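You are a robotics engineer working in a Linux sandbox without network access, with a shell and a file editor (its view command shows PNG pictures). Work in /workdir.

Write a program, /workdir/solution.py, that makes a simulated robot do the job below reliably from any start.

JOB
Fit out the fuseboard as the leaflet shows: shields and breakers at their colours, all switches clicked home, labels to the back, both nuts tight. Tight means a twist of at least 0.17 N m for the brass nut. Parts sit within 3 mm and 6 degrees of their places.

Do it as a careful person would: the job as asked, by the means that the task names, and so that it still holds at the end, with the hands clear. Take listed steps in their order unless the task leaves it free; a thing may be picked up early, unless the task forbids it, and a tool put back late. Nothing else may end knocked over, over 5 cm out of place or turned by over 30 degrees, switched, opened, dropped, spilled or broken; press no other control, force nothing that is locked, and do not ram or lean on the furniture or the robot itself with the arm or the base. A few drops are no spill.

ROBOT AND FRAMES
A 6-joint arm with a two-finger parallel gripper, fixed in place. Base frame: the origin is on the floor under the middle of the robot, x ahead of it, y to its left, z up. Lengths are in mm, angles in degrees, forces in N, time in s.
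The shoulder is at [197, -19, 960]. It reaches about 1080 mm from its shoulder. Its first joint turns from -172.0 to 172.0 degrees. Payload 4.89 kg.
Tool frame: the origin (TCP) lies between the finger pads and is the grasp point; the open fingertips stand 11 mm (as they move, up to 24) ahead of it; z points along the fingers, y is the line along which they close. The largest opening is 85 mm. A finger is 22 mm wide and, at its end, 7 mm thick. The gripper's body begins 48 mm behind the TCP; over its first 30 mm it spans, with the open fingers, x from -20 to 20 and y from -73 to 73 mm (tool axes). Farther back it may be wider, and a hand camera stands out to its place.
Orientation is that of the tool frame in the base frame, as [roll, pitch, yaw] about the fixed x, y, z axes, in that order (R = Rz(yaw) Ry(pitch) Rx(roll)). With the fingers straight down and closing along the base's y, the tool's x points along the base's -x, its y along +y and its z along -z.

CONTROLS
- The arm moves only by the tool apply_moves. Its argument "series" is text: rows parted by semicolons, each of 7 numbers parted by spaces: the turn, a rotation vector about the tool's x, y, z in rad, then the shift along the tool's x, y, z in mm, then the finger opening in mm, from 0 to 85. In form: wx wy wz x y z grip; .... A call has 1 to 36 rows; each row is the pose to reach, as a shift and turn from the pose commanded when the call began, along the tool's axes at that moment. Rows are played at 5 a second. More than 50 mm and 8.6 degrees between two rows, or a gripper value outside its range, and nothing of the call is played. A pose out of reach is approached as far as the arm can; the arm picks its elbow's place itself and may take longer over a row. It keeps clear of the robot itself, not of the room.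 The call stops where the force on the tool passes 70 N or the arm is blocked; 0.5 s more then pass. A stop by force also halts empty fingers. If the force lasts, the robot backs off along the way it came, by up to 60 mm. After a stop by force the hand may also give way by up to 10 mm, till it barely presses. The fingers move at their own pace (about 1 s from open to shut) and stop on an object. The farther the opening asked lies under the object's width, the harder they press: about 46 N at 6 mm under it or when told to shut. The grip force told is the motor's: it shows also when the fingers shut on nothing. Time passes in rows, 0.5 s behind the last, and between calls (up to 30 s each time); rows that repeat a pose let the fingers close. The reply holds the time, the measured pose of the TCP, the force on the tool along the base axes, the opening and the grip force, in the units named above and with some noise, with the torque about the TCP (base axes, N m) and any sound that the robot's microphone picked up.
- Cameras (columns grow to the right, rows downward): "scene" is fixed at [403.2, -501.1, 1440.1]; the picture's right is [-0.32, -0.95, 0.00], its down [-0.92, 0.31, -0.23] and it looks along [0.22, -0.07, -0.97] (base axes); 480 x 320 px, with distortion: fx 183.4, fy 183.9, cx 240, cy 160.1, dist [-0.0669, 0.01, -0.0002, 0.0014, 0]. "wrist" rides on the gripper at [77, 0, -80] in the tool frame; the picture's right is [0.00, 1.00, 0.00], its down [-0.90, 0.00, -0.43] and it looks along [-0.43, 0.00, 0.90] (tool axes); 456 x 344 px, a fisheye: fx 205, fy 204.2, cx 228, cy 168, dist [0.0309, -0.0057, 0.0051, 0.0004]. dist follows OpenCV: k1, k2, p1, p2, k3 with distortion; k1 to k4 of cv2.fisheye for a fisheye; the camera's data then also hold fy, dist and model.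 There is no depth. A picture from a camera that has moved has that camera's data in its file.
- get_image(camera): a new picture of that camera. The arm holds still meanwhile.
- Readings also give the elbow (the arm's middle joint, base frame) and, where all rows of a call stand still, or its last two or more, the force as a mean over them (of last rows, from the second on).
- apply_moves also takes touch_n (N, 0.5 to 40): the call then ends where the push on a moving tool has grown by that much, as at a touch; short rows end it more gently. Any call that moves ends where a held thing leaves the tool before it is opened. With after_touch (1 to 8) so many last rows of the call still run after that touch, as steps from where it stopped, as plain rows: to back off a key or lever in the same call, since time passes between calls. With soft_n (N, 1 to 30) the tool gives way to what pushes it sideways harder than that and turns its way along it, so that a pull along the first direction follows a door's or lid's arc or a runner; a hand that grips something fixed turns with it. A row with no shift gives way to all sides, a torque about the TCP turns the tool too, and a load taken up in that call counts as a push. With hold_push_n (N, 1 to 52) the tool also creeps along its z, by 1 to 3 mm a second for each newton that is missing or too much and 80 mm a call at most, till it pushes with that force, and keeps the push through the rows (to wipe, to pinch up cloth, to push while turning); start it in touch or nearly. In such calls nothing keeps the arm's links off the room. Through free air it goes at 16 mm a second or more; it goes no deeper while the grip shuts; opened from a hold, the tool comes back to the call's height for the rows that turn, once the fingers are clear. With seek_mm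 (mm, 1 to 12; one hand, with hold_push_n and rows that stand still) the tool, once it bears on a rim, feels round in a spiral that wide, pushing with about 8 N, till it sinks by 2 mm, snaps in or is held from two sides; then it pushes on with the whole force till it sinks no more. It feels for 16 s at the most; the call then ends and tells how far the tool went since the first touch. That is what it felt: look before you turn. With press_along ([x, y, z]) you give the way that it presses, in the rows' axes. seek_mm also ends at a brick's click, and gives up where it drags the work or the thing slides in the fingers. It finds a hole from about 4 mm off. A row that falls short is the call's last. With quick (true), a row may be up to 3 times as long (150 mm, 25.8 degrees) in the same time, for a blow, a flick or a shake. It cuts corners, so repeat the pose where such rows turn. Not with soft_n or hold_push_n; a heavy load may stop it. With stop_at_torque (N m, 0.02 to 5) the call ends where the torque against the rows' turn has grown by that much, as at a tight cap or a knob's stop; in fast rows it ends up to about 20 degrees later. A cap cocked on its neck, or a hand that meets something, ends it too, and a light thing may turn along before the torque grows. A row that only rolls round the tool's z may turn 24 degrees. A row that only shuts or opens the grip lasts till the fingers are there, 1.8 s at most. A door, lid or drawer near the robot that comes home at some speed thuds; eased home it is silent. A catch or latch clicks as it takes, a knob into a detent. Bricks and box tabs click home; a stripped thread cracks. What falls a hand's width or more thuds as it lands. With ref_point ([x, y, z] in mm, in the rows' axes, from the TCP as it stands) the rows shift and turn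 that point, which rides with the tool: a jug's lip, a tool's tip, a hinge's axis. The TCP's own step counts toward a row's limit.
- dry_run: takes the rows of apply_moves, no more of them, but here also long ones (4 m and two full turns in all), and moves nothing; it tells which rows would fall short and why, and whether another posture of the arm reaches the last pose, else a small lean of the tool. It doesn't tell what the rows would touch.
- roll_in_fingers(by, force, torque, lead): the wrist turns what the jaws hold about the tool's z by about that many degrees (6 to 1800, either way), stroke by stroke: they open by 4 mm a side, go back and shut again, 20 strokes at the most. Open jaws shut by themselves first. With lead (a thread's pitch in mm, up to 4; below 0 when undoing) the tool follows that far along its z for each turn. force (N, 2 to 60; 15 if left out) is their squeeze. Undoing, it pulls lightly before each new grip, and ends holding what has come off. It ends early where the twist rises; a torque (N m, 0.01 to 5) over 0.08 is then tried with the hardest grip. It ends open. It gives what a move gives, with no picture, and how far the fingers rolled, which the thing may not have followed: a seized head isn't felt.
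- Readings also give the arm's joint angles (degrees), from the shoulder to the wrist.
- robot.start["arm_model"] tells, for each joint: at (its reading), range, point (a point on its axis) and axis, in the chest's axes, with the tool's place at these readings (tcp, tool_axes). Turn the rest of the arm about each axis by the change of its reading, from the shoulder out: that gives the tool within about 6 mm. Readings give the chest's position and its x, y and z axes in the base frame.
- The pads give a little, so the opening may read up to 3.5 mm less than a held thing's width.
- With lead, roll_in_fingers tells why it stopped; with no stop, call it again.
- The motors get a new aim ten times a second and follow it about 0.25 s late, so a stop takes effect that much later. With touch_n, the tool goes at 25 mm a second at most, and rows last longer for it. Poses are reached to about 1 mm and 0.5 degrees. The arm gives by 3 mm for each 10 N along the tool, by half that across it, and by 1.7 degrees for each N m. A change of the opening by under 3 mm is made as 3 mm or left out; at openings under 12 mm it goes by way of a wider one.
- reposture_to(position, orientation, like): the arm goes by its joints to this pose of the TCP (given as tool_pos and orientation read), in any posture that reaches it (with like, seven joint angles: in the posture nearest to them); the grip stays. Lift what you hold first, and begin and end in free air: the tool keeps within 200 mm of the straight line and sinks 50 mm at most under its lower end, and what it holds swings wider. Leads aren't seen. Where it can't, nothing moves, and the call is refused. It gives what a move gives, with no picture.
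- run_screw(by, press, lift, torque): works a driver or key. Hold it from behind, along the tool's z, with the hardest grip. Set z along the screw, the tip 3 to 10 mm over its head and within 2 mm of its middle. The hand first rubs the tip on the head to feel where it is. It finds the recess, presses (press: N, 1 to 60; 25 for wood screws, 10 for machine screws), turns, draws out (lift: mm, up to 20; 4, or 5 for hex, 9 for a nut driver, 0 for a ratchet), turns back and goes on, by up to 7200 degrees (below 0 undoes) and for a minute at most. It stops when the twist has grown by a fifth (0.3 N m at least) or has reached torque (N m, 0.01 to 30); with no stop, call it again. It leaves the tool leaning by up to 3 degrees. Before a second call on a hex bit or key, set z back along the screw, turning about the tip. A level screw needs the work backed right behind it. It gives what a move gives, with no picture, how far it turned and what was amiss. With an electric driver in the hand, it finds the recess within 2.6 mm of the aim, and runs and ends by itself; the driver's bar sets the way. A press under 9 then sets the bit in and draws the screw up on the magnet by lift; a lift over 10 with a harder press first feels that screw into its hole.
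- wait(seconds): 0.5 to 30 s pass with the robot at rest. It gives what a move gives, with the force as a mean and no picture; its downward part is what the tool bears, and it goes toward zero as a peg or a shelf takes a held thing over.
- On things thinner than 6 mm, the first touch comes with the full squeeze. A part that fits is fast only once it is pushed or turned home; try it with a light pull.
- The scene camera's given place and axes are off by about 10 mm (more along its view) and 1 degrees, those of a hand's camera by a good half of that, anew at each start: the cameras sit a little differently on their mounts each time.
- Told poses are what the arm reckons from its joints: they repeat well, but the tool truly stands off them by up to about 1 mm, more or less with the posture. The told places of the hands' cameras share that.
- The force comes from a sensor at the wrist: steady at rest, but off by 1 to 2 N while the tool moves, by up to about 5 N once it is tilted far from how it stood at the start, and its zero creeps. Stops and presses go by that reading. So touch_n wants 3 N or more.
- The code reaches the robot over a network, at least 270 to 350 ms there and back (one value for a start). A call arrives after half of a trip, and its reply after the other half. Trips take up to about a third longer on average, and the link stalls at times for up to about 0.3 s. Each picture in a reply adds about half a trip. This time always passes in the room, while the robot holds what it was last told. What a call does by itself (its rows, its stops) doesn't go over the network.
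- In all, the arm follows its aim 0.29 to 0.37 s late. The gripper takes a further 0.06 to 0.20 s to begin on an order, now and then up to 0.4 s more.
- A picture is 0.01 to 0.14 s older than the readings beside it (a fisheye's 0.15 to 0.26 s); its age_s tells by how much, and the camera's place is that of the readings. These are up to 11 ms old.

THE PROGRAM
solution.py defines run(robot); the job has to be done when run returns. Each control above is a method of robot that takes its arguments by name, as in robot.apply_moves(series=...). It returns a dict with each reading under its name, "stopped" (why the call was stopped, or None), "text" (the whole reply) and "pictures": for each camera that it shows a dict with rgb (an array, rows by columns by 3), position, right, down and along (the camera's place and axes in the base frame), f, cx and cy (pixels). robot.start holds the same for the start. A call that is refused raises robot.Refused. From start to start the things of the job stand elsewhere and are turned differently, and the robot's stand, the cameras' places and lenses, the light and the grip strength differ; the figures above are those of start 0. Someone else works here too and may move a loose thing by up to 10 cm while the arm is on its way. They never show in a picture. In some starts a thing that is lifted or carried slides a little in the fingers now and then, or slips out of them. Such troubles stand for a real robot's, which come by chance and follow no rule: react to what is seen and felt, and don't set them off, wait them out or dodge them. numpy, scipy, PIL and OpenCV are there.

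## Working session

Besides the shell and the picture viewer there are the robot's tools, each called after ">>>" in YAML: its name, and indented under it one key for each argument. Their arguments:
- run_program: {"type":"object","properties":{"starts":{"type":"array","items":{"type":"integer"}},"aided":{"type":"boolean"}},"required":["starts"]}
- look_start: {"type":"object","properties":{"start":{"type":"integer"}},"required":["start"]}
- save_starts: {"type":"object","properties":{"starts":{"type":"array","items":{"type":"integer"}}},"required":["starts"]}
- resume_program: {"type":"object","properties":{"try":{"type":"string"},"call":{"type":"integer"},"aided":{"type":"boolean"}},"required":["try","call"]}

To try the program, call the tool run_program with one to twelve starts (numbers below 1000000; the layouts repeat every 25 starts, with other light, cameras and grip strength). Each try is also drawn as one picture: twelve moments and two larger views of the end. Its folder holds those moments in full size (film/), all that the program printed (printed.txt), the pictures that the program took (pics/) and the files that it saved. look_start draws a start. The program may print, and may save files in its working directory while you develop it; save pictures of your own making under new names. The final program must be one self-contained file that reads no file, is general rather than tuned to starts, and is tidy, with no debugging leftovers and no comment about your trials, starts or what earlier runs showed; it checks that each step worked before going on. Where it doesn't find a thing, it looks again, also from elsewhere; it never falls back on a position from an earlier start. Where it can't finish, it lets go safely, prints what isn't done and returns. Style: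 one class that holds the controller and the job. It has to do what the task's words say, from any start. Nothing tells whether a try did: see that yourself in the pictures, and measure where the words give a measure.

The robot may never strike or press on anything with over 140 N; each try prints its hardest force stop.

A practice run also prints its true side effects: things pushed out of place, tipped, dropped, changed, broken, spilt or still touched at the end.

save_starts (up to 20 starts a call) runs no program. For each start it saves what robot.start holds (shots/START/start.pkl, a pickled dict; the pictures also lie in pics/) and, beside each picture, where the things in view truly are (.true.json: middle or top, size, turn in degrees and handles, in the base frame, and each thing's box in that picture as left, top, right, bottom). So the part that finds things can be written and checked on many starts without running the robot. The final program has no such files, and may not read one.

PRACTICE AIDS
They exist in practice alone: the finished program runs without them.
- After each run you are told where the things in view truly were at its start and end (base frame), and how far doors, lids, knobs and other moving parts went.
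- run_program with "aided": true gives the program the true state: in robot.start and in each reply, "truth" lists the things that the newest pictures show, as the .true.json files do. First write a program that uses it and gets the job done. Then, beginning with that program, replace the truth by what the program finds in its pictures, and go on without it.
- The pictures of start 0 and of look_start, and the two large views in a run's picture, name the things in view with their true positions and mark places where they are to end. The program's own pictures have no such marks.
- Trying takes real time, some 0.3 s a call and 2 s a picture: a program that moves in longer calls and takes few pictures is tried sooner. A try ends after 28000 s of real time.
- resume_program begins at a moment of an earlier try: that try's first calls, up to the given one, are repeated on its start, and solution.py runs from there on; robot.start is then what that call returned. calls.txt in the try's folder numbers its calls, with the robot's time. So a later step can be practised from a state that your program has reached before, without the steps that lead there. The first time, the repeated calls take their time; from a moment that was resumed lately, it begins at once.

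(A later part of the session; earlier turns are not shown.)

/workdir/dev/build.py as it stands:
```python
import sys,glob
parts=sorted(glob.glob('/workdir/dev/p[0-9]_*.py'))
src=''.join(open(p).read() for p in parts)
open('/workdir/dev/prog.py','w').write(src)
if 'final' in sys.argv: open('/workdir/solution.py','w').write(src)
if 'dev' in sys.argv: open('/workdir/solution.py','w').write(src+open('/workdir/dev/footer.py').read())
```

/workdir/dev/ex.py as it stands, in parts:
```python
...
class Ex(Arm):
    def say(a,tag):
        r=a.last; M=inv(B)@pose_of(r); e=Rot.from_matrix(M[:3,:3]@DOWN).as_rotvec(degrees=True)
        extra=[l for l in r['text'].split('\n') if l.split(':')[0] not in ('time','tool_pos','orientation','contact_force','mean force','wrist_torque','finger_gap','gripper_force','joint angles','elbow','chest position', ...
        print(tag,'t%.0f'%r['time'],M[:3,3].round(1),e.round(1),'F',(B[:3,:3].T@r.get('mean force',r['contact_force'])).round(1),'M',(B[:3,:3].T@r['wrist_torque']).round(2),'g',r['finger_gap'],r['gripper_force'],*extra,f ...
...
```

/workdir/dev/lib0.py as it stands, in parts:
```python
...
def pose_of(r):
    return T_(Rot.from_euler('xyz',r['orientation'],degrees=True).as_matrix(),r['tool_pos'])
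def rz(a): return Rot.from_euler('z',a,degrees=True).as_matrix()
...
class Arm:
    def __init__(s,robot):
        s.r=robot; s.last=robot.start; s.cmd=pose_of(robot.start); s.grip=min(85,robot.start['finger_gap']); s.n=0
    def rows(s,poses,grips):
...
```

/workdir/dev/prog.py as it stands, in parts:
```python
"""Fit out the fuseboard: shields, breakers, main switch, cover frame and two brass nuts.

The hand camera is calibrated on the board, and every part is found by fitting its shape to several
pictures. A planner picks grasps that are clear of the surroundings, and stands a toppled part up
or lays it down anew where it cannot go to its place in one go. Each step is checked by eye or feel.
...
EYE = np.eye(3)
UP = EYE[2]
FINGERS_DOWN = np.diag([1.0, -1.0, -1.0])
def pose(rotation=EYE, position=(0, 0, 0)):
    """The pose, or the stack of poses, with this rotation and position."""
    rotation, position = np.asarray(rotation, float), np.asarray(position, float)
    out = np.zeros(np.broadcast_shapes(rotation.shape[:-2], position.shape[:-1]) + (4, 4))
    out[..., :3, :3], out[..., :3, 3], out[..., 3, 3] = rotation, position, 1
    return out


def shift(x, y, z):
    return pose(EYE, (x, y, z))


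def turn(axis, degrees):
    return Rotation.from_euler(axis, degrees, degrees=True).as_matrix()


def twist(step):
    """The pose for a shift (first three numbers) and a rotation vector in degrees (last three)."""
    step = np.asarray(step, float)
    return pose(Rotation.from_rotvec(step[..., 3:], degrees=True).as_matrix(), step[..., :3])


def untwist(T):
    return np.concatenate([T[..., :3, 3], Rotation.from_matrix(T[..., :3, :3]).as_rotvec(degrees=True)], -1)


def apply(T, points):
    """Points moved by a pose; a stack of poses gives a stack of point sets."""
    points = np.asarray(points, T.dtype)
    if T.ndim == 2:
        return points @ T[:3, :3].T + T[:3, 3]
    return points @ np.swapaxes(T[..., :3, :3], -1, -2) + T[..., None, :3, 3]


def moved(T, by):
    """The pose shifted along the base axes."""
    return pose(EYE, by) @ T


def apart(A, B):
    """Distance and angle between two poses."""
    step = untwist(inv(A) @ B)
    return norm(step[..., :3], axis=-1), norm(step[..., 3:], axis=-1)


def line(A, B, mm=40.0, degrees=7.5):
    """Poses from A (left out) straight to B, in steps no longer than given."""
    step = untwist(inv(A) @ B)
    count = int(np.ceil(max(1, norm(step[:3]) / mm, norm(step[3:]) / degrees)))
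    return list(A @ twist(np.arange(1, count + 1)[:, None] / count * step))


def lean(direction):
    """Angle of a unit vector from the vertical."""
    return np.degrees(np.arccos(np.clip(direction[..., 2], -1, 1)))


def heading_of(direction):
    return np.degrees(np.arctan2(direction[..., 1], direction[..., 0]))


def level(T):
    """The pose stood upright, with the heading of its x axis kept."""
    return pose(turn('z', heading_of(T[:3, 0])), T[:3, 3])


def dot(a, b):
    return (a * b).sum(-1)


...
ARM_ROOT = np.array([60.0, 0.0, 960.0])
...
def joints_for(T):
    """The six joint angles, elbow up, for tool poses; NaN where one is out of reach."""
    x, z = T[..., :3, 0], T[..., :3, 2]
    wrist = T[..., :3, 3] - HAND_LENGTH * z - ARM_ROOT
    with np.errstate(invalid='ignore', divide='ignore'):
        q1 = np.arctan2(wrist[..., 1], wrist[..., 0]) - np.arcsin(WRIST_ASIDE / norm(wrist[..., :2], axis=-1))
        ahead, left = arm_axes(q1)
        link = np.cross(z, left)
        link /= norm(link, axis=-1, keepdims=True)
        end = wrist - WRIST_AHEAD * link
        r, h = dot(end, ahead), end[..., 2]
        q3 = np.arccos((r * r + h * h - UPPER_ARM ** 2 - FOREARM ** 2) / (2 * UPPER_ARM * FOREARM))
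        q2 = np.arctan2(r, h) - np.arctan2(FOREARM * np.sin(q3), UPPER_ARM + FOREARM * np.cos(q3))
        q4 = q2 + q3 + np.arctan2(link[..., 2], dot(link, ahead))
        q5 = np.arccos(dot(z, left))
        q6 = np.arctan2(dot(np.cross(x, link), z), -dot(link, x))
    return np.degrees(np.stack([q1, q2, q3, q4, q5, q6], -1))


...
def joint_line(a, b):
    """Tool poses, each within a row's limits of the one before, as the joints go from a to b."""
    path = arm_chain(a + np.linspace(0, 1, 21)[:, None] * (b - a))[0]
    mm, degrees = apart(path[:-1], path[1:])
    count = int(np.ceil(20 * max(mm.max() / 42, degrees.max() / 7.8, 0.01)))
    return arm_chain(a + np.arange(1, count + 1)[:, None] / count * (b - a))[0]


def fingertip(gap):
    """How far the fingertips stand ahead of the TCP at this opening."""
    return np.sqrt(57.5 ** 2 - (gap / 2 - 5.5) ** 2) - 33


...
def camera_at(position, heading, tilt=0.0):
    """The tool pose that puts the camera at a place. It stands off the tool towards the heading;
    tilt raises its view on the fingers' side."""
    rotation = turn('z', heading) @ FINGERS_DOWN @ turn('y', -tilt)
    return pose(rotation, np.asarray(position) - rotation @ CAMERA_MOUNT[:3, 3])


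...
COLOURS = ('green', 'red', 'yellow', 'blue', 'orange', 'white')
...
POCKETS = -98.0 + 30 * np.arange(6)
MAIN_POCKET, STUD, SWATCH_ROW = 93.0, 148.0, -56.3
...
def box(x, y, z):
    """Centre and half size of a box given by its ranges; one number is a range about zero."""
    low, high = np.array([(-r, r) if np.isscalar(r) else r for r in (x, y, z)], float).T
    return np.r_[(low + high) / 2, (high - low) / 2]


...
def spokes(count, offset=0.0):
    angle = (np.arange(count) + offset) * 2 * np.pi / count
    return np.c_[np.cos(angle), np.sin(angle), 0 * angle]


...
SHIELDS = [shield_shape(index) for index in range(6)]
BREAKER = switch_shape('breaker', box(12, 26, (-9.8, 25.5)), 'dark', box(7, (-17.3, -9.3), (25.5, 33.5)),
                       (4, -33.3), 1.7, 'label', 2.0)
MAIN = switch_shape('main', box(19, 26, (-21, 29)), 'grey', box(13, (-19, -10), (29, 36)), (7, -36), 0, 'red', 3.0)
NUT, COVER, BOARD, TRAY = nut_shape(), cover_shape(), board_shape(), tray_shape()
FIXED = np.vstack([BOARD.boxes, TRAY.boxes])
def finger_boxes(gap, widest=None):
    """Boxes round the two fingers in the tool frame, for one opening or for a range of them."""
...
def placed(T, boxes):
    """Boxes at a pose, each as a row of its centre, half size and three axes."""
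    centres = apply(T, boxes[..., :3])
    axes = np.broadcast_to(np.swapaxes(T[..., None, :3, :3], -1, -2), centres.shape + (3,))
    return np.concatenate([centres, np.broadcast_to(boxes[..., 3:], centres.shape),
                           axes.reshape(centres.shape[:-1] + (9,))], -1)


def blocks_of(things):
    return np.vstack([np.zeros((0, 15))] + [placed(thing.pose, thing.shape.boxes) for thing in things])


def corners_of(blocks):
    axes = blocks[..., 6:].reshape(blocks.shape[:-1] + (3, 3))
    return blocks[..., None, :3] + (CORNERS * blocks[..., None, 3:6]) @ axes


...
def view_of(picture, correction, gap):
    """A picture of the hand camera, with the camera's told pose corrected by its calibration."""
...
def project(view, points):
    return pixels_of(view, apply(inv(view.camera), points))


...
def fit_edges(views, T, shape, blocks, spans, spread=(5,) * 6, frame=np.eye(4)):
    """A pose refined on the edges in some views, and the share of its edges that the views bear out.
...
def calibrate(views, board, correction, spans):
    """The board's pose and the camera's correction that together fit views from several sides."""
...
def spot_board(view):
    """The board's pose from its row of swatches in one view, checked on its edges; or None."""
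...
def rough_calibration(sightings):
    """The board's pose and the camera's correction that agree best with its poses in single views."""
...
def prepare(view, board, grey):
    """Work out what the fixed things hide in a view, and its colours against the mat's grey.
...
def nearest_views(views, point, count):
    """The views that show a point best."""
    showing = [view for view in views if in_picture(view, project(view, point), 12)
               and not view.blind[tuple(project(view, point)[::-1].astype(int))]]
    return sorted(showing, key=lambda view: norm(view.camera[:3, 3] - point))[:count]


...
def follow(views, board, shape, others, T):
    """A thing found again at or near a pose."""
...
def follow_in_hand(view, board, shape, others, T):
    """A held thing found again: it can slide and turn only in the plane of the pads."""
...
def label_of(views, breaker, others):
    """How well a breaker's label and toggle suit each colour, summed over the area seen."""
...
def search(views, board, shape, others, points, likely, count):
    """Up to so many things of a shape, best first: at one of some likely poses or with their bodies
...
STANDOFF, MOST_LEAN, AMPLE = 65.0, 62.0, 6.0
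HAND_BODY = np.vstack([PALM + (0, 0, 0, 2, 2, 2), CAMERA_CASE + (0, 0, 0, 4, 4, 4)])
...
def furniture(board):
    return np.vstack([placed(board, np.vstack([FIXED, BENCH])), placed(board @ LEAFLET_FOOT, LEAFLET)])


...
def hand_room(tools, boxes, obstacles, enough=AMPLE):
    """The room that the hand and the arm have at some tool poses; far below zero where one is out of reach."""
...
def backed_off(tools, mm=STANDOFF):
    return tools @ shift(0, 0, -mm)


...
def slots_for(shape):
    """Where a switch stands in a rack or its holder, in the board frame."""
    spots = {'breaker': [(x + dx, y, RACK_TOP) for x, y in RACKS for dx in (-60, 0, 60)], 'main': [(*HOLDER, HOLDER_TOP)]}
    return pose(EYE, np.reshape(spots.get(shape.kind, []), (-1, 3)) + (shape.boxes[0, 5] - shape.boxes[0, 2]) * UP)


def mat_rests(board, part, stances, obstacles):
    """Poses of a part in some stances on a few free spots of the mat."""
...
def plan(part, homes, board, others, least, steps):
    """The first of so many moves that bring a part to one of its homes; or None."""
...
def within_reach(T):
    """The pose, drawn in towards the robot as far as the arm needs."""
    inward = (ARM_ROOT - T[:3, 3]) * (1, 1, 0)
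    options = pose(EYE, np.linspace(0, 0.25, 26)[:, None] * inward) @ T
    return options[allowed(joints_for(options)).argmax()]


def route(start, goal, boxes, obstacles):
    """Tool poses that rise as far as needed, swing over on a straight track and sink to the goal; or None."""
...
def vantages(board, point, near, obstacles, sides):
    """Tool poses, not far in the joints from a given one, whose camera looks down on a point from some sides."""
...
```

```bash
cd /workdir/dev; cat > p6_job.py <<'E'


# -------------------------------------------------------------------------------------------- job

CALIBRATION_VIEWS = (((-70, -70, 260), -90, 0), ((0, -190, 210), -90, 30), ((60, -40, 240), 0, 0), ((170, -40, 200), 0, 25),
                     ((70, -70, 260), -90, 0), ((-60, -40, 240), 180, 0), ((-170, -40, 200), 180, 25))
OVER_BOARD = ((-110, -50), (0, -70), (110, -50))
OVER_TRAY = ((-210, -20), (-340, 0), (-440, -60), (-330, -130), (-440, -200), (-310, -250), (-200, -150), (-130, -250),
             (0, -200), (130, -260), (260, -270), (390, -250), (380, -130), (250, -150), (320, -50), (180, -70))
SEARCH_POINTS = np.array([(x, y, z) for x in range(-520, 400, 8) for y in range(-256, 230, 8) for z in (5, 20, 35, 50, 70, 100)
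                          if (y < 140 or x < -200) and (z < 60 or abs(x) < 170 and abs(y) < 70)])
SHIELD_SEAT, BREAKER_SEAT, MAIN_SEAT, COVER_SEAT, NUT_SEAT, COVER_RELEASE = 42.0, 59.3, 56.0, 55.3, 71.8, 87.8
# How far above its seat a part stands when it begins to go in.
ENTRY = {'shield': 5.0, 'breaker': 23.5, 'main': 15.0, 'cover': 12.0, 'nut': 11.4}
NUT_TORQUE, ATTEMPTS, SEEN = 0.25, 18, 0.48


class Trouble(Exception):
    """A step went wrong; the job can go on after a new look."""


def places_to_fill():
    """The leaflet's steps in order, each with the poses in the board frame at which its part is home."""
    def place(name, shape, x, z, headings, label=None):
        return Record(name=name, shape=shape, homes=pose(turn('z', np.c_[headings]), (x, 0, z)), label=label, part=None)

    return ([place(f'{COLOURS[k]} shield', SHIELDS[k], x, SHIELD_SEAT, [0, 180]) for k, x in enumerate(POCKETS)]
            + [place(f'{COLOURS[k]} breaker', BREAKER, x, BREAKER_SEAT, [0], k) for k, x in enumerate(POCKETS)]
            + [place('main switch', MAIN, MAIN_POCKET, MAIN_SEAT, [0]), place('cover frame', COVER, 0, COVER_SEAT, [0, 180])]
            + [place(f'{side} nut', NUT, x, NUT_SEAT, np.arange(0, 360, 15)) for side, x in (('left', -STUD), ('right', STUD))])


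def likely_poses(shape):
    """Groups of poses, in the board frame, to try before a search by colour."""
    if shape is COVER:
        return [np.array([pose(turn('z', heading), (x, y, z)) for x in range(-120, 121, 15) for y in rows
                          for heading in range(-32, 33, 4)])
                for rows, z in ((range(-250, -109, 7), 6), (range(-130, 61, 10), 50), (range(-40, 41, 10), 90))]
    return [slot @ pose(turn('z', np.arange(0, 360, 15)[:, None, None].repeat(5, 1).reshape(-1, 1)),
                        np.tile(np.vstack([np.zeros(3), 10 * spokes(4)]), (24, 1))) for slot in slots_for(shape)]


class FuseboardJob:
    """Drives the robot, keeps track of the parts and fits them one by one."""

    def __init__(self, robot):
        self.robot = robot
        self.clicks = 0
        self.note(robot.start)
        self.aim, self.grip = self.tool, 85.0
        self.correction, self.board, self.grey = pose(), None, None
        self.places, self.loose, self.held = places_to_fill(), [], None
        self.lost_at, self.surveys = None, 0

    # ------------------------------------------------------------------------------------- moving

    def note(self, reply):
        self.tool = pose(turn('xyz', reply['orientation']), reply['tool_pos'])
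        self.gap, self.force = reply['finger_gap'], np.array(reply.get('mean force', reply['contact_force']))
        self.clicks += any(row.startswith('heard') and ('snap' in row or 'click' in row) for row in reply['text'].split('\n'))
        return reply['stopped'] or ('out of reach' if 'out of reach' in reply['text'] else None)

    def play(self, poses, **options):
        """Move through tool poses. Tells why the robot stopped short, if it did."""
        rows = [row for a, b in zip([self.aim] + list(poses), poses) for row in line(a, b, 45, 8.2)]
        for first in range(0, len(rows), 36):
            steps = untwist(inv(self.aim) @ np.array(rows[first:first + 36]))
            series = '; '.join(' '.join(f'{v:.5f}' for v in (*np.radians(step[3:]), *step[:3], self.grip)) for step in steps)
            stopped = self.note(self.robot.apply_moves(series=series, **options))
            self.aim = self.tool if stopped else rows[first:first + 36][-1]
            if stopped:
                return stopped
        return None

    def glide(self, poses):
        """Move through free air, where the measured pose also keeps the commanded one true."""
        stopped = self.play(list(poses) + [poses[-1]])
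        if stopped:
            raise Trouble(stopped)
        mm, degrees = apart(self.aim, self.tool)
        self.aim = self.aim @ twist((1 if mm > 2.5 or degrees > 1.5 else 0.3) * untwist(inv(self.aim) @ self.tool))

    def feel(self, goal, force, slow=0.0):
        """Move straight to a pose, the last stretch slowly, until a touch. Tells whether there was one."""
        start, way = self.aim, goal[:3, 3] - self.aim[:3, 3]
        direction = way / (norm(way) + 1e-9)
        brake = moved(goal, -min(slow, norm(way)) * direction)
        stopped = self.play(line(start, brake, 5, 2) + line(brake, goal, 1.5) + [goal], touch_n=force)
        if stopped and "row's line" in stopped:
            self.aim = moved(goal, dot(self.tool[:3, 3] - goal[:3, 3], direction) * direction)
        return bool(stopped)

    def seek(self, force, width):
        """Press down and feel round for the hole."""
        down = [float(v) for v in -self.aim[2, :3]]
        self.play([self.aim] * 3, hold_push_n=force, seek_mm=width, press_along=down)
        self.aim = self.tool

    def set_grip(self, opening):
        self.grip = min(opening, 85.0)
        self.play([self.aim])

    def travel(self, goal):
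        """Go to a pose, high enough to pass over everything."""
        boxes = np.vstack([finger_boxes(min(self.grip, self.gap), max(self.grip, self.gap)), HAND_BODY])
        if self.held:
            corners = corners_of(placed(inv(self.held.hold), self.held.part.shape.boxes)).reshape(-1, 3)
            boxes = np.vstack([boxes, box(*zip(corners.min(0), corners.max(0)))])
        others = self.things(self.held and self.held.part)
        path = route(self.aim, goal, boxes, np.vstack([furniture(self.board), blocks_of(others)]))
        if path is None:
            raise Trouble('no clear way for the arm')
        self.glide(path)

    def swing(self, goal):
        """Go to a pose high over the bench by the joints' straight way."""
        self.glide(joint_line(joints_for(self.aim), joints_for(within_reach(goal))))

    # ------------------------------------------------------------------------------------- seeing

    def look(self):
        view = view_of(self.robot.get_image(camera='wrist')['pictures']['wrist'], self.correction, self.gap)
        if self.board is not None:
            self.grey = prepare(view, self.board, self.grey).grey
        return view

    def find_board(self):
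        """Look round for the board and calibrate the camera on it. Gives two views over it."""
        first = np.clip(heading_of(self.tool[:3, 3] - ARM_ROOT), -80, 45)
        for bearing in (first, -60, -85, -30, 0, 35, -70, -45):
            seen = []
            for side in (0, 70):
                self.swing(pose(turn('z', bearing), ARM_ROOT) @ camera_at((440, side, 220), 180, 15))
                seen.append(spot_board(self.look()))
                if seen[-1] is None:
                    break
            if seen[-1] is None or apart(*seen)[0] > 40:
                continue
            views = []
            for place in CALIBRATION_VIEWS:
                self.swing(level(seen[0]) @ camera_at(*place))
                views.append(self.look())
            sightings = [(view, spot_board(view)) for view in views]
            sightings = [(view, T) for view, T in sightings if T is not None and apart(T, seen[0])[0] < 70]
            if len(sightings) < 3:
                continue
            board, correction = rough_calibration(sightings)
            for view in views:
                view.camera = view.told @ correction
            board, correction, share = calibrate(views, board, correction, (5, 4, 3, 2, 2, 2))
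            if share > 0.75:
                self.board, self.correction = board, correction
                self.grey = prepare(views[0], board, None).grey
                return [views[0], prepare(views[4], board, self.grey)]
        raise Trouble('the board is not to be seen')

    def refit_board(self, views):
        """The tray lies loose on the bench: keep the board's pose up to date."""
        board, share = fit_edges(views, self.board, BOARD, blocks_of(self.things()), (4, 3, 2, 1.5, 1.5),
                                 (1, 1, 0.01, 0.002, 0.002, 0.3))
        if share > 0.45:
            for place in self.places:
                if place.part:
                    place.part.pose = board @ inv(self.board) @ place.part.pose
            self.board = board

    def things(self, *left_out):
        fitted = [place.part for place in self.places if place.part]
        return [thing for thing in self.loose + fitted if not any(thing is other for other in left_out)]

    def survey(self, spots):
        """Views from above some spots of the tray."""
        views, self.grip = [], 85.0
        for x, y in spots:
            self.travel(within_reach(self.board @ camera_at((x, y, 220), -90)))
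            views.append(self.look())
        return views

    def track(self, part, views):
        """Bring a part's pose up to date. Tells whether the views show it."""
        found = follow(views, self.board, part.shape, self.things(part), part.pose)
        if found.quality > SEEN:
            part.pose = found.pose
            if part.shape is BREAKER:
                part.label = 0.3 * part.label + label_of(views, part, self.things(part))
        return found.quality > SEEN

    def forget(self, part):
        self.loose, self.lost_at = [thing for thing in self.loose if thing is not part], part.pose[:3, 3]

    def take_stock(self, views, points):
        """Check on the loose parts that the views cover, and search them for those that are missing."""
        for part in list(self.loose):
            near = [view for view in nearest_views(views, part.pose[:3, 3], 4) if apart(view.camera, part.pose)[0] < 300]
            if len(near) > 1 and not self.track(part, near):
                self.forget(part)
        for shape in (COVER, BREAKER, MAIN, *SHIELDS, NUT):
            missing = sum(place.shape is shape for place in self.places) - sum(thing.shape is shape for thing in self.things())
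            likely = [self.board @ poses for poses in likely_poses(shape)] if missing else []
            for part in search(views, self.board, shape, self.things(), points, likely, missing):
                part.failed, part.fast = [], False
                part.label = label_of(views, part, self.things()) if shape is BREAKER else None
                self.loose.append(part)

    def hunt(self):
        """Look for missing parts where one was last seen, or else all over the tray from new spots."""
        points = apply(self.board, SEARCH_POINTS)
        if self.lost_at is not None:
            middle = np.clip(apply(inv(self.board), self.lost_at)[:2], (-400, -170), (320, 60))
            spots, points = middle + (0, -45) + 85 * spokes(5)[:, :2], points[norm((points - self.lost_at)[:, :2], axis=1) < 170]
        else:
            self.surveys += 1
            spots = OVER_BOARD + OVER_TRAY + 35 * spokes(5)[2 * self.surveys % 5, :2]
        self.take_stock(self.survey(spots), points)
        self.lost_at = None

    def part_for(self, place):
        """The loose part that is meant for a place, if it is known."""
        home = self.board @ place.homes[0]
        parts = sorted((part for part in self.loose if part.shape is place.shape), key=lambda part: apart(home, part.pose)[0])
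        if place.label is None or not parts:
            return parts[0] if parts else None
        labels = [other.label for other in self.places if other.label is not None and not other.part]
        shares = np.array([part.label[labels] / (part.label.sum() + 0.5) for part in parts])
        return next((parts[row] for row, column in zip(*linear_sum_assignment(shares, maximize=True))
                     if labels[column] == place.label), None)

    def inspect(self, part):
        """Look at a part and its neighbours closely, from two sides."""
        views, self.grip = [], 85.0
        obstacles = np.vstack([furniture(self.board), blocks_of(self.things())])
        sides = [(25, -110), (25, 110)] if part.shape is COVER else [(12, -55), (-12, 55)]
        for vantage in vantages(self.board, part.pose[:3, 3], self.aim, obstacles, sides):
            self.travel(vantage)
            views.append(self.look())
        if not views or not self.track(part, views):
            self.forget(part)
            raise Trouble(f'a {part.shape.kind} is not where it was')
        for other in self.loose:
            if other is not part and apart(other.pose, part.pose)[0] < 90 and not self.track(other, views):
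                self.forget(other)
        return views

    def audit(self):
        """Look over the fitted parts, and take up again any that does not show in its place."""
        views = self.survey(OVER_BOARD)
        self.refit_board(views)
        for place, above in itertools.zip_longest(self.places, self.places[6:12]):
            part = place.part
            if part and not (above and above.part) and not (self.track(part, views) and self.at_home(part, place)):
                place.part = None
                self.loose.append(part)

    def offset(self, part, place):
        """How far a part is from its nearest home: sideways, upwards and by its turn."""
        steps = untwist(inv(self.board @ place.homes) @ part.pose)
        step = steps[norm(steps[:, 3:], axis=1).argmin()]
        return norm(step[:2]), step[2], lean(part.pose[:3, 2]) if part.shape is NUT else norm(step[3:])

    def at_home(self, part, place):
        sideways, height, degrees = self.offset(part, place)
        return sideways < 2.8 and abs(height) < 2.8 and degrees < (12 if part.shape is NUT else 5.5)

    def engaged(self, part, place):
        """Whether a switch or nut is on its way home already, and only wants pressing or turning."""
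        sideways, height, degrees = self.offset(part, place)
        return part.shape.kind in ('breaker', 'main', 'nut') and sideways < 3.5 and -4 < height < 9 and degrees < 14

    # ----------------------------------------------------------------------------------- handling

    def move_for(self, part, homes, least, ignored=None):
        others = blocks_of(self.things(part, ignored))
        for steps in (2, 3) if homes is None else (1, 2, 3):
            move = plan(part, homes, self.board, others, least, steps)
            if move:
                move.seats = steps == 1
                return move
        return None

    def next_move(self, part, place):
        """The next move towards getting a part to its place, which may be to clear another out of the way."""
        homes = self.board @ shift(0, 0, COVER_RELEASE - COVER_SEAT if part.shape is COVER else 0) @ place.homes
        nearness = [min(apart(part.pose, other.pose)[0], apart(homes[0], other.pose)[0]) for other in self.loose]
        neighbours = [self.loose[k] for k in np.argsort(nearness)
                      if self.loose[k] is not part and nearness[k] < 100 + part.shape.boxes[0, 3]]
        for least in (1.2, 0.0, -1.5):
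            move = self.move_for(part, homes, least)
            for other in neighbours:
                move = move or self.move_for(part, homes, least, other) and self.move_for(other, None, least)
            if move:
                return move
        part.failed = []
        for other in neighbours:
            move = self.move_for(other, None, 0.0)
            if move:
                return move
        self.forget(part)
        raise Trouble(f'no grasp for the {place.name}')

    def pick(self, move, views):
        """Close the fingers on a part, after a last look that it is still there."""
        part, before = move.part, move.part.pose
        self.grip = move.opening
        self.travel(backed_off(part.pose @ move.hold))
        views = views + [self.look()]
        others = self.things(part)
        last = follow(views[-1:], self.board, part.shape, others, part.pose)
        middles = project(views[-1], np.array([last.pose[:3, 3], before[:3, 3]]))
        if last.quality < SEEN - 0.1 or norm(middles[0] - middles[1]) > 4:
            raise Trouble(f'a {part.shape.kind} has moved')
        solid = np.vstack([placed(self.board, FIXED), blocks_of(others)])
        part.pose = fit_edges(views, part.pose, part.shape, solid, (2, 1.5, 1.5), (2, 2, 2, 1, 1, 1))[0]
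        grasp = part.pose @ move.hold
        self.glide([backed_off(grasp, STANDOFF - 10)])
        self.feel(grasp, 5, 4)
        if apart(self.tool, grasp)[0] < 4:
            self.set_grip(0)
            if move.width - (10 if abs(move.hold[2, 1]) > 0.9 else 3.5) < self.gap < move.width + 3:
                self.held = move
                return
        part.failed.append(grasp)
        self.let_go(move.opening)
        raise Trouble(f'the grasp on a {part.shape.kind} failed')

    def let_go(self, opening):
        """Open the fingers and draw the hand back."""
        self.set_grip(opening)
        self.held = None
        self.glide([backed_off(self.aim, 15), backed_off(self.aim, 50)])

    def still_held(self):
        move = self.held
        move.part.pose = self.tool @ inv(move.hold)
        if self.gap < min(move.width - 11, 0.6 * move.width):
            raise Trouble(f'a {move.part.shape.kind} slipped out of the fingers')

    def bring_over(self, move, height):
        """Carry the held part over its rest, see how it sits in the fingers, and line it up."""
        part = move.part
        for _ in range(3):
            self.travel(moved(move.rest, height * UP) @ move.hold)
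            self.still_held()
            view = self.look()
            found = follow_in_hand(view, self.board, part.shape, self.things(part), view.tool @ inv(move.hold))
            if found.quality < SEEN - 0.1:
                raise Trouble(f'a {part.shape.kind} sits badly in the fingers')
            mm, degrees = apart(view.tool @ inv(move.hold), found.pose)
            part.pose, move.hold = found.pose, inv(found.pose) @ view.tool
            if move.seats:
                rest = inv(self.board) @ move.rest
                self.refit_board([view])
                move.rest = self.board @ rest
            if mm < 4 and degrees < 5:
                break
        obstacles = np.vstack([furniture(self.board), blocks_of(self.things(part))])
        if hand_room((move.rest @ move.hold)[None], move.boxes, obstacles)[0] < -2.5:
            raise Trouble(f'a {part.shape.kind} has shifted too far in the fingers')
        self.glide([moved(move.rest, (height - 8) * UP) @ move.hold])

    def height_over(self, move):
        """How far the held part is above its rest."""
        self.still_held()
        return move.part.pose[2, 3] - move.rest[2, 3]

    def lower(self, move, entry, short=0.0):
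        """Lower the held part until it bears, feeling for the hole if it stops on a rim.
        It should get to within a short way of its rest."""
        for _ in range(3):
            self.bring_over(move, entry + 24)
            self.feel(moved(move.rest, (short - 2) * UP) @ move.hold, 4, entry + 5 - short)
            if entry and short + 2.8 < self.height_over(move) < entry + 4:
                self.seek(8, 4)
            if self.height_over(move) < short + 2.8:
                return
            self.feel(moved(self.aim, 12 * UP), 25)
        raise Trouble(f'a {move.part.shape.kind} does not go down')

    def set_down(self):
        """Put the held part down on a free spot of the mat, as it hangs in the fingers."""
        move = self.held
        obstacles = np.vstack([furniture(self.board), blocks_of(self.things(move.part))])
        if move.part.shape is COVER:
            rests = self.board @ pose(turn('z', [[0], [180]]), (0, -161, 6))
        else:
            rests = mat_rests(self.board, move.part, [self.board[:3, :3].T @ move.part.pose[:3, :3]], obstacles)
        tools = rests @ move.hold
        room = hand_room(pose(EYE, 15 * UP) @ tools, move.boxes, obstacles, 12.0) - apart(self.aim, tools)[1] / 30
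        goal = tools[room.argmax()] if len(tools) else self.aim
        self.travel(moved(goal, 40 * UP))
        self.feel(moved(goal, -15 * UP), 4, 35)
        self.still_held()
        self.let_go(self.gap + 14)

    def click_home(self, part):
        """Press a switch down until it clicks: by its ends, and if the pads slip, with a fingertip."""
        clicks, start = self.clicks, self.aim
        for depth in range(8, 29, 4):
            goal = moved(start, -depth * UP)
            if self.play(line(self.aim, goal, 2) + [goal] * 2) or self.clicks > clicks or self.force[2] > 36:
                break
        self.glide([moved(self.aim, (self.tool[2, 3] - self.aim[2, 3]) * UP)])
        part.fast = self.clicks > clicks
        if not part.fast:
            resting = self.force[2]
            self.play([moved(self.aim, 2.5 * UP)] * 4)
            part.fast = self.force[2] < min(resting, 0) - 3.5
            self.play([moved(self.aim, -2.5 * UP)] * 2)
        self.let_go(self.held.opening)
        if not part.fast:
            body = part.shape.boxes[0]
            self.touch_with_tips(apply(part.pose, (0, 7, body[2] + body[5])))
            for force in (40, 52):
                if self.clicks == clicks:
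                    self.play([self.aim] * 10, hold_push_n=force)
            self.aim, part.fast = self.tool, self.clicks > clicks
            self.glide([moved(self.aim, 50 * UP)])

    def touch_with_tips(self, point):
        """Bring the shut fingertips down on a point."""
        headings = heading_of(self.board[:3, 0]) + np.c_[[0, 180]]
        tools = pose(turn('z', headings) @ FINGERS_DOWN, point + fingertip(0) * UP)
        tool = tools[np.nan_to_num(abs(joints_for(tools)[:, 5]), nan=999).argmin()]
        self.grip = 0.0
        self.travel(moved(tool, 25 * UP))
        if not self.feel(moved(tool, -8 * UP), 4, 14):
            self.glide([moved(tool, 30 * UP)])
            raise Trouble('the fingertips met nothing')

    def tighten(self, part):
        """Run a nut down its stud until it is tight."""
        self.seek(6, 3)
        for _ in range(3):
            stopped = self.note(self.robot.roll_in_fingers(by=1800, force=15, torque=NUT_TORQUE, lead=1.0))
            self.aim = self.tool
            if stopped:
                part.fast = 'twist' in stopped
                break
        self.let_go(self.held.opening)

    def ease_cover(self, cover):
        """A cover that hangs on top of a stud is rubbed about with the fingertips until it drops."""
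        ends = apply(cover.pose, [(x, 0, 6) for x in (-135, 135)])
        self.touch_with_tips(ends[ends[:, 2].argmax()])
        self.seek(5, 5)
        self.glide([moved(self.aim, 60 * UP)])

    def fasten(self, move, place):
        part = move.part
        part.pose = self.board @ place.homes[apart(self.board @ place.homes, move.rest)[1].argmin()]
        if part.shape is NUT:
            self.tighten(part)
        elif part.shape in (BREAKER, MAIN):
            self.click_home(part)
        else:
            self.let_go(move.width + 7)

    def carry_out(self, move, place):
        """Lift the held part and put it where the move says."""
        part, kind = move.part, move.part.shape.kind
        if self.feel(moved(self.aim, (14 + ENTRY[kind]) * UP), 18) and self.gap > move.width / 2:
            part.failed.append(part.pose @ move.hold)
            self.let_go(move.opening)
            raise Trouble(f'a {kind} is stuck')
        self.still_held()
        part.failed, part.fast = [], False
        if move.seats:
            self.lower(move, ENTRY[kind], {'nut': 5.4, 'breaker': 1.5, 'main': 1.5, 'cover': 2.0}.get(kind, 0.0))
            self.fasten(move, place)
        else:
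            self.lower(move, ENTRY[kind] if move.slotted else 0.0)
            self.let_go(move.opening)

    # -------------------------------------------------------------------------------------- the job

    def advance(self, place):
        """Look at a place's part, and either see it home or take it one move nearer."""
        part = self.part_for(place)
        if part is None:
            return self.hunt()
        views = self.inspect(part)
        if part is not self.part_for(place):
            return None
        sideways, height, _ = self.offset(part, place)
        if self.at_home(part, place) and (part.fast or part.shape.kind in ('shield', 'cover')):
            self.loose, place.part = [thing for thing in self.loose if thing is not part], part
        elif part.shape is COVER and sideways < 6 and 0 < height < 30:
            self.ease_cover(part)
        elif self.engaged(part, place):
            homes = self.board @ shift(0, 0, height) @ place.homes
            part.pose = homes[apart(homes, part.pose)[1].argmin()]
            move = plan(part, part.pose[None], self.board, blocks_of(self.things(part)), -1.5, 1)
            if move is None:
                raise Trouble(f'no grasp for the {place.name}')
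            self.pick(move, views)
            self.feel(moved(self.aim, -(height + 1) * UP), 4, 10)
            self.fasten(move, place)
        else:
            move = self.next_move(part, place)
            if move.part is not part:
                views = self.inspect(move.part)
                move = self.move_for(move.part, None, 1.2) or self.move_for(move.part, None, -1.5)
            if move:
                self.pick(move, views)
                self.carry_out(move, place)
        return None

    def recover(self):
        """After trouble: get the hand free and empty."""
        self.play([moved(self.aim, 15 * UP)] * 3, touch_n=20)
        if self.held:
            part = self.held.part
            try:
                self.still_held()
                self.set_down()
            except Trouble:
                self.forget(part)
                self.held, self.grip = None, 85.0
                self.play([moved(self.aim, 30 * UP)] * 2)
                return True
        return False

    def work(self):
        views = self.find_board()
        self.take_stock(views + self.survey(OVER_TRAY), apply(self.board, SEARCH_POINTS))
        attempts, audit_due = {place.name: 0 for place in self.places}, False
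        while True:
            place = next((place for place in self.places if not place.part), None)
            if place is None and not audit_due:
                return
            try:
                if audit_due:
                    audit_due = False
                    self.audit()
                    continue
                attempts[place.name] += 1
                if attempts[place.name] > ATTEMPTS:
                    return
                self.advance(place)
                audit_due = bool(place.part) and place.name in ('white shield', 'main switch', 'right nut')
            except (Trouble, self.robot.Refused) as trouble:
                print(f'Trouble: {trouble}')
                audit_due = self.recover()

    def run(self):
        try:
            self.work()
            self.grip = 85.0
            self.travel(within_reach(self.board @ camera_at((0, -200, 300), -90)))
        except (Trouble, self.robot.Refused) as trouble:
            print(f'Trouble: {trouble}')
        undone = [place.name for place in self.places if not place.part]
        print('Not done: ' + ', '.join(undone) if undone else 'The fuseboard is fitted out.')


def run(robot):
    FuseboardJob(robot).run()
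E
cat > footer.py <<'E'


# ---- development wrapper
import time as _time, pickle as _pickle, traceback as _tb, os as _os
_LOG=open('log.txt','w')
_J=[None]
def _log(*a):
    print('%4.0f'%getattr(_J[0],'now',0),*a,file=_LOG,flush=True)
def _bp(T):
    j=_J[0]; s=untwist(inv(j.board)@T); return '(%.1f %.1f %.1f|%.0f %.0f %.0f)'%tuple(s)
def _nm(sh): return sh.kind if sh.kind!='shield' else sh.material+'_sh'
def _wrapf(name,fmt):
    f=globals()[name]
    def g(*a,**k):
        r=f(*a,**k); t=fmt(r,*a,**k)
        if t: _log('   ',name,t)
        return r
    globals()[name]=g
def _cmp(T,r): return 'q%.2f a%.0f %s moved %.1f/%.1f'%(r.quality,r.area,_bp(r.pose),*apart(T,r.pose))
_wrapf('follow',lambda r,views,board,shape,others,T: '%s v%s %s'%(_nm(shape),[v.n for v in views],_cmp(T,r)))
_wrapf('follow_in_hand',lambda r,view,board,shape,others,T: '%s v%d %s tool-d %s'%(_nm(shape),view.n,_cmp(T,r),untwist(inv(view.tool)@r.pose@inv(T)@view.tool).round(1)))
_wrapf('search',lambda r,views,board,shape,others,points,likely,count: count and '%s want %d: '%(_nm(shape),count)+' '.join('q%.2f%s'%(t.quality,_bp(t.pose)) for t in r))
_print=print
class Dev(FuseboardJob):
    npic=0; ncall=0
    def note(s,reply):
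        s.now=reply['time']; s.ncall+=1; r=super().note(reply)
        ex=[l for l in reply['text'].split('\n') if l.startswith(('heard','fingers rolled','the tool went'))]
        if (r or ex) and getattr(s,'board',None) is not None: _log('    call',_bp(s.tool)[:-1].split('|')[0]+')','F',(s.board[:3,:3].T@s.force).round(1),'g',s.gap,(r or '')[:70],*ex)
        return r
    def look(s):
        v=super().look(); s.npic+=1; v.n=s.npic
        _pickle.dump(dict(rgb=v.rgb.astype(np.uint8),told=v.told,camera=v.camera,tool=v.tool,hand=v.hand,lens=v.lens,focal=v.focal,centre=v.centre,grey=s.grey,board=s.board,
            things=[(t.shape.kind,t.shape.material,t.pose) for t in s.things()]),open('v%03d.pkl'%v.n,'wb'))
        return v
    def find_board(s):
        r=super().find_board(); _log('board',untwist(s.board).round(1),untwist(s.correction).round(1)); return r
    def refit_board(s,views):
        b=s.board; super().refit_board(views); _log('    refit',untwist(inv(b)@s.board)[[0,1,5]].round(2))
    def advance(s,place):
        _log('== advance',place.name,'call',s.ncall+s.npic); super().advance(place)
        if place.part: _log('   DONE',place.name,np.round(s.offset(place.part,place),1), '' if place.label is None else (place.part.label/place.part.label.sum()).round(2))
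    def pick(s,move,views):
        _log('  pick',_nm(move.part.shape),_bp(move.part.pose),'w%.0f/%.0f lean %.0f/%.0f'%(move.width,move.opening,lean(-(move.part.pose@move.hold)[:3,2]),lean(-(move.rest@move.hold)[:3,2])),'->',_bp(move.rest))
        try: super().pick(move,views)
        finally: _log('    gap',s.gap)
    def height_over(s,move):
        h=super().height_over(move); _log('    height %.1f F%.1f'%(h,s.force[2])); return h
    def click_home(s,part):
        super().click_home(part); _log('    fast',part.fast)
    def audit(s): _log('== audit'); super().audit()
    def hunt(s): _log('== hunt',s.lost_at is not None); super().hunt()
    def recover(s):
        import sys; _log('!! TROUBLE',sys.exc_info()[1]); return super().recover()
def run(robot):
    t0=_time.time(); j=_J[0]=Dev(robot)
    try:
        if 'prepare_test' in globals(): prepare_test(j)
        j.run()
    except Exception:
        _log(_tb.format_exc()); print(_tb.format_exc()[-600:])
    print('robot %.0f s, real %.0f s, cpu %.0f s, %d calls, %d pics'%(j.now,_time.time()-t0,_time.process_time(),j.ncall,j.npic))
E
python build.py dev; python -c "
import sys; sys.path.insert(0,'/workdir'); import os; os.chdir('/tmp'); import solution as s
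print(s.likely_poses(s.BREAKER)[0].shape,[p.shape for p in s.likely_poses(s.COVER)],s.likely_poses(s.NUT),len(s.SEARCH_POINTS),s.places_to_fill()[-1].homes.shape,s.places_to_fill()[7].homes.shape)"
```

```text
(120, 4, 4) [(6069, 4, 4), (5780, 4, 4), (2601, 4, 4)] [] 26222 (24, 4, 4) (1, 4, 4)
```

>>> run_program:
  starts: [0]

```text
start 0: the program ran to its end; ended at 2357 s after 880 calls; force stops 0; side effects: none; picture: runs/014_start0/film.png
truly, at the start (base frame, mm): green shield middle [618.0, -297.0, 758.0], turned -105.0 degrees; red shield middle [526.0, -408.0, 758.0], turned -135.0 degrees; yellow shield middle [451.0, -281.0, 758.0], turned 111.0 degrees; blue shield middle [559.0, -233.0, 758.0], turned -1.0 degrees; orange shield middle [568.0, -366.0, 758.0], turned -135.0 degrees; white shield middle [471.0, -355.0, 758.0], turned 146.0 degrees; cover frame middle [305.0, -506.0, 757.0], turned -135.0 degrees; green-labelled breaker middle [200.0, -805.0, 787.0], turned -135.0 degrees; red-labelled breaker middle [103.0, -640.0, 763.0], turned -99.0 degrees; yellow-labelled breaker middle [157.0, -847.0, 787.0], turned -135.0 degrees; blue-labelled breaker middle [25.0, -681.0, 763.0], turned 126.0 degrees; orange-labelled breaker middle [115.0, -720.0, 787.0], turned -135.0 degrees; white-labelled breaker middle [242.0, -763.0, 787.0], turned -135.0 degrees; main switch block middle [699.0, -465.0, 770.0], turned -45.0 degrees; brass nut middle [588.0, -474.0, 761.0], turned -33.0 degrees; brass nut middle [684.0, -532.0, 752.0], turned -137.0 degrees
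truly, at the end (base frame, mm): cover frame middle [418.0, -621.0, 806.0], turned -135.0 degrees; green-labelled breaker middle [488.0, -551.0, 811.0], turned -135.0 degrees; red-labelled breaker middle [467.0, -572.0, 811.0], turned -135.0 degrees; yellow-labelled breaker middle [446.0, -593.0, 811.0], turned -134.0 degrees; blue-labelled breaker middle [425.0, -615.0, 811.0], turned -135.0 degrees; orange-labelled breaker middle [404.0, -636.0, 811.0], turned -135.0 degrees; white-labelled breaker middle [382.0, -657.0, 811.0], turned -135.0 degrees; main switch block middle [353.0, -686.0, 808.0], turned -135.0 degrees; brass nut middle [523.0, -515.0, 823.0], turned -67.0 degrees; brass nut middle [315.0, -725.0, 823.0], turned 39.0 degrees; spare fuseboard middle [411.0, -612.0, 787.0], turned -135.0 degrees; grey work board middle [369.0, -569.0, 758.0], turned -135.0 degrees; leaflet middle [573.0, -781.0, 873.0], turned -134.0 degrees
Trouble: no clear way for the arm
Trouble: no clear way for the arm
Trouble: no clear way for the arm
Trouble: no clear way for the arm
Trouble: no clear way for the arm
Trouble: no clear way for the arm
Trouble: no clear way for the arm
Trouble: no clear way for the arm
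Trouble: a main does not go down
Trouble: a main does not go down
Trouble: a main does not go down
Trouble: a main is not where it was
Trouble: a main sits badly in the fingers
Trouble: a cover is not where it was
The fuseboard is fitted out.
robot 2356 s, real 4459 s, cpu 48 s, 635 calls, 246 pics
```

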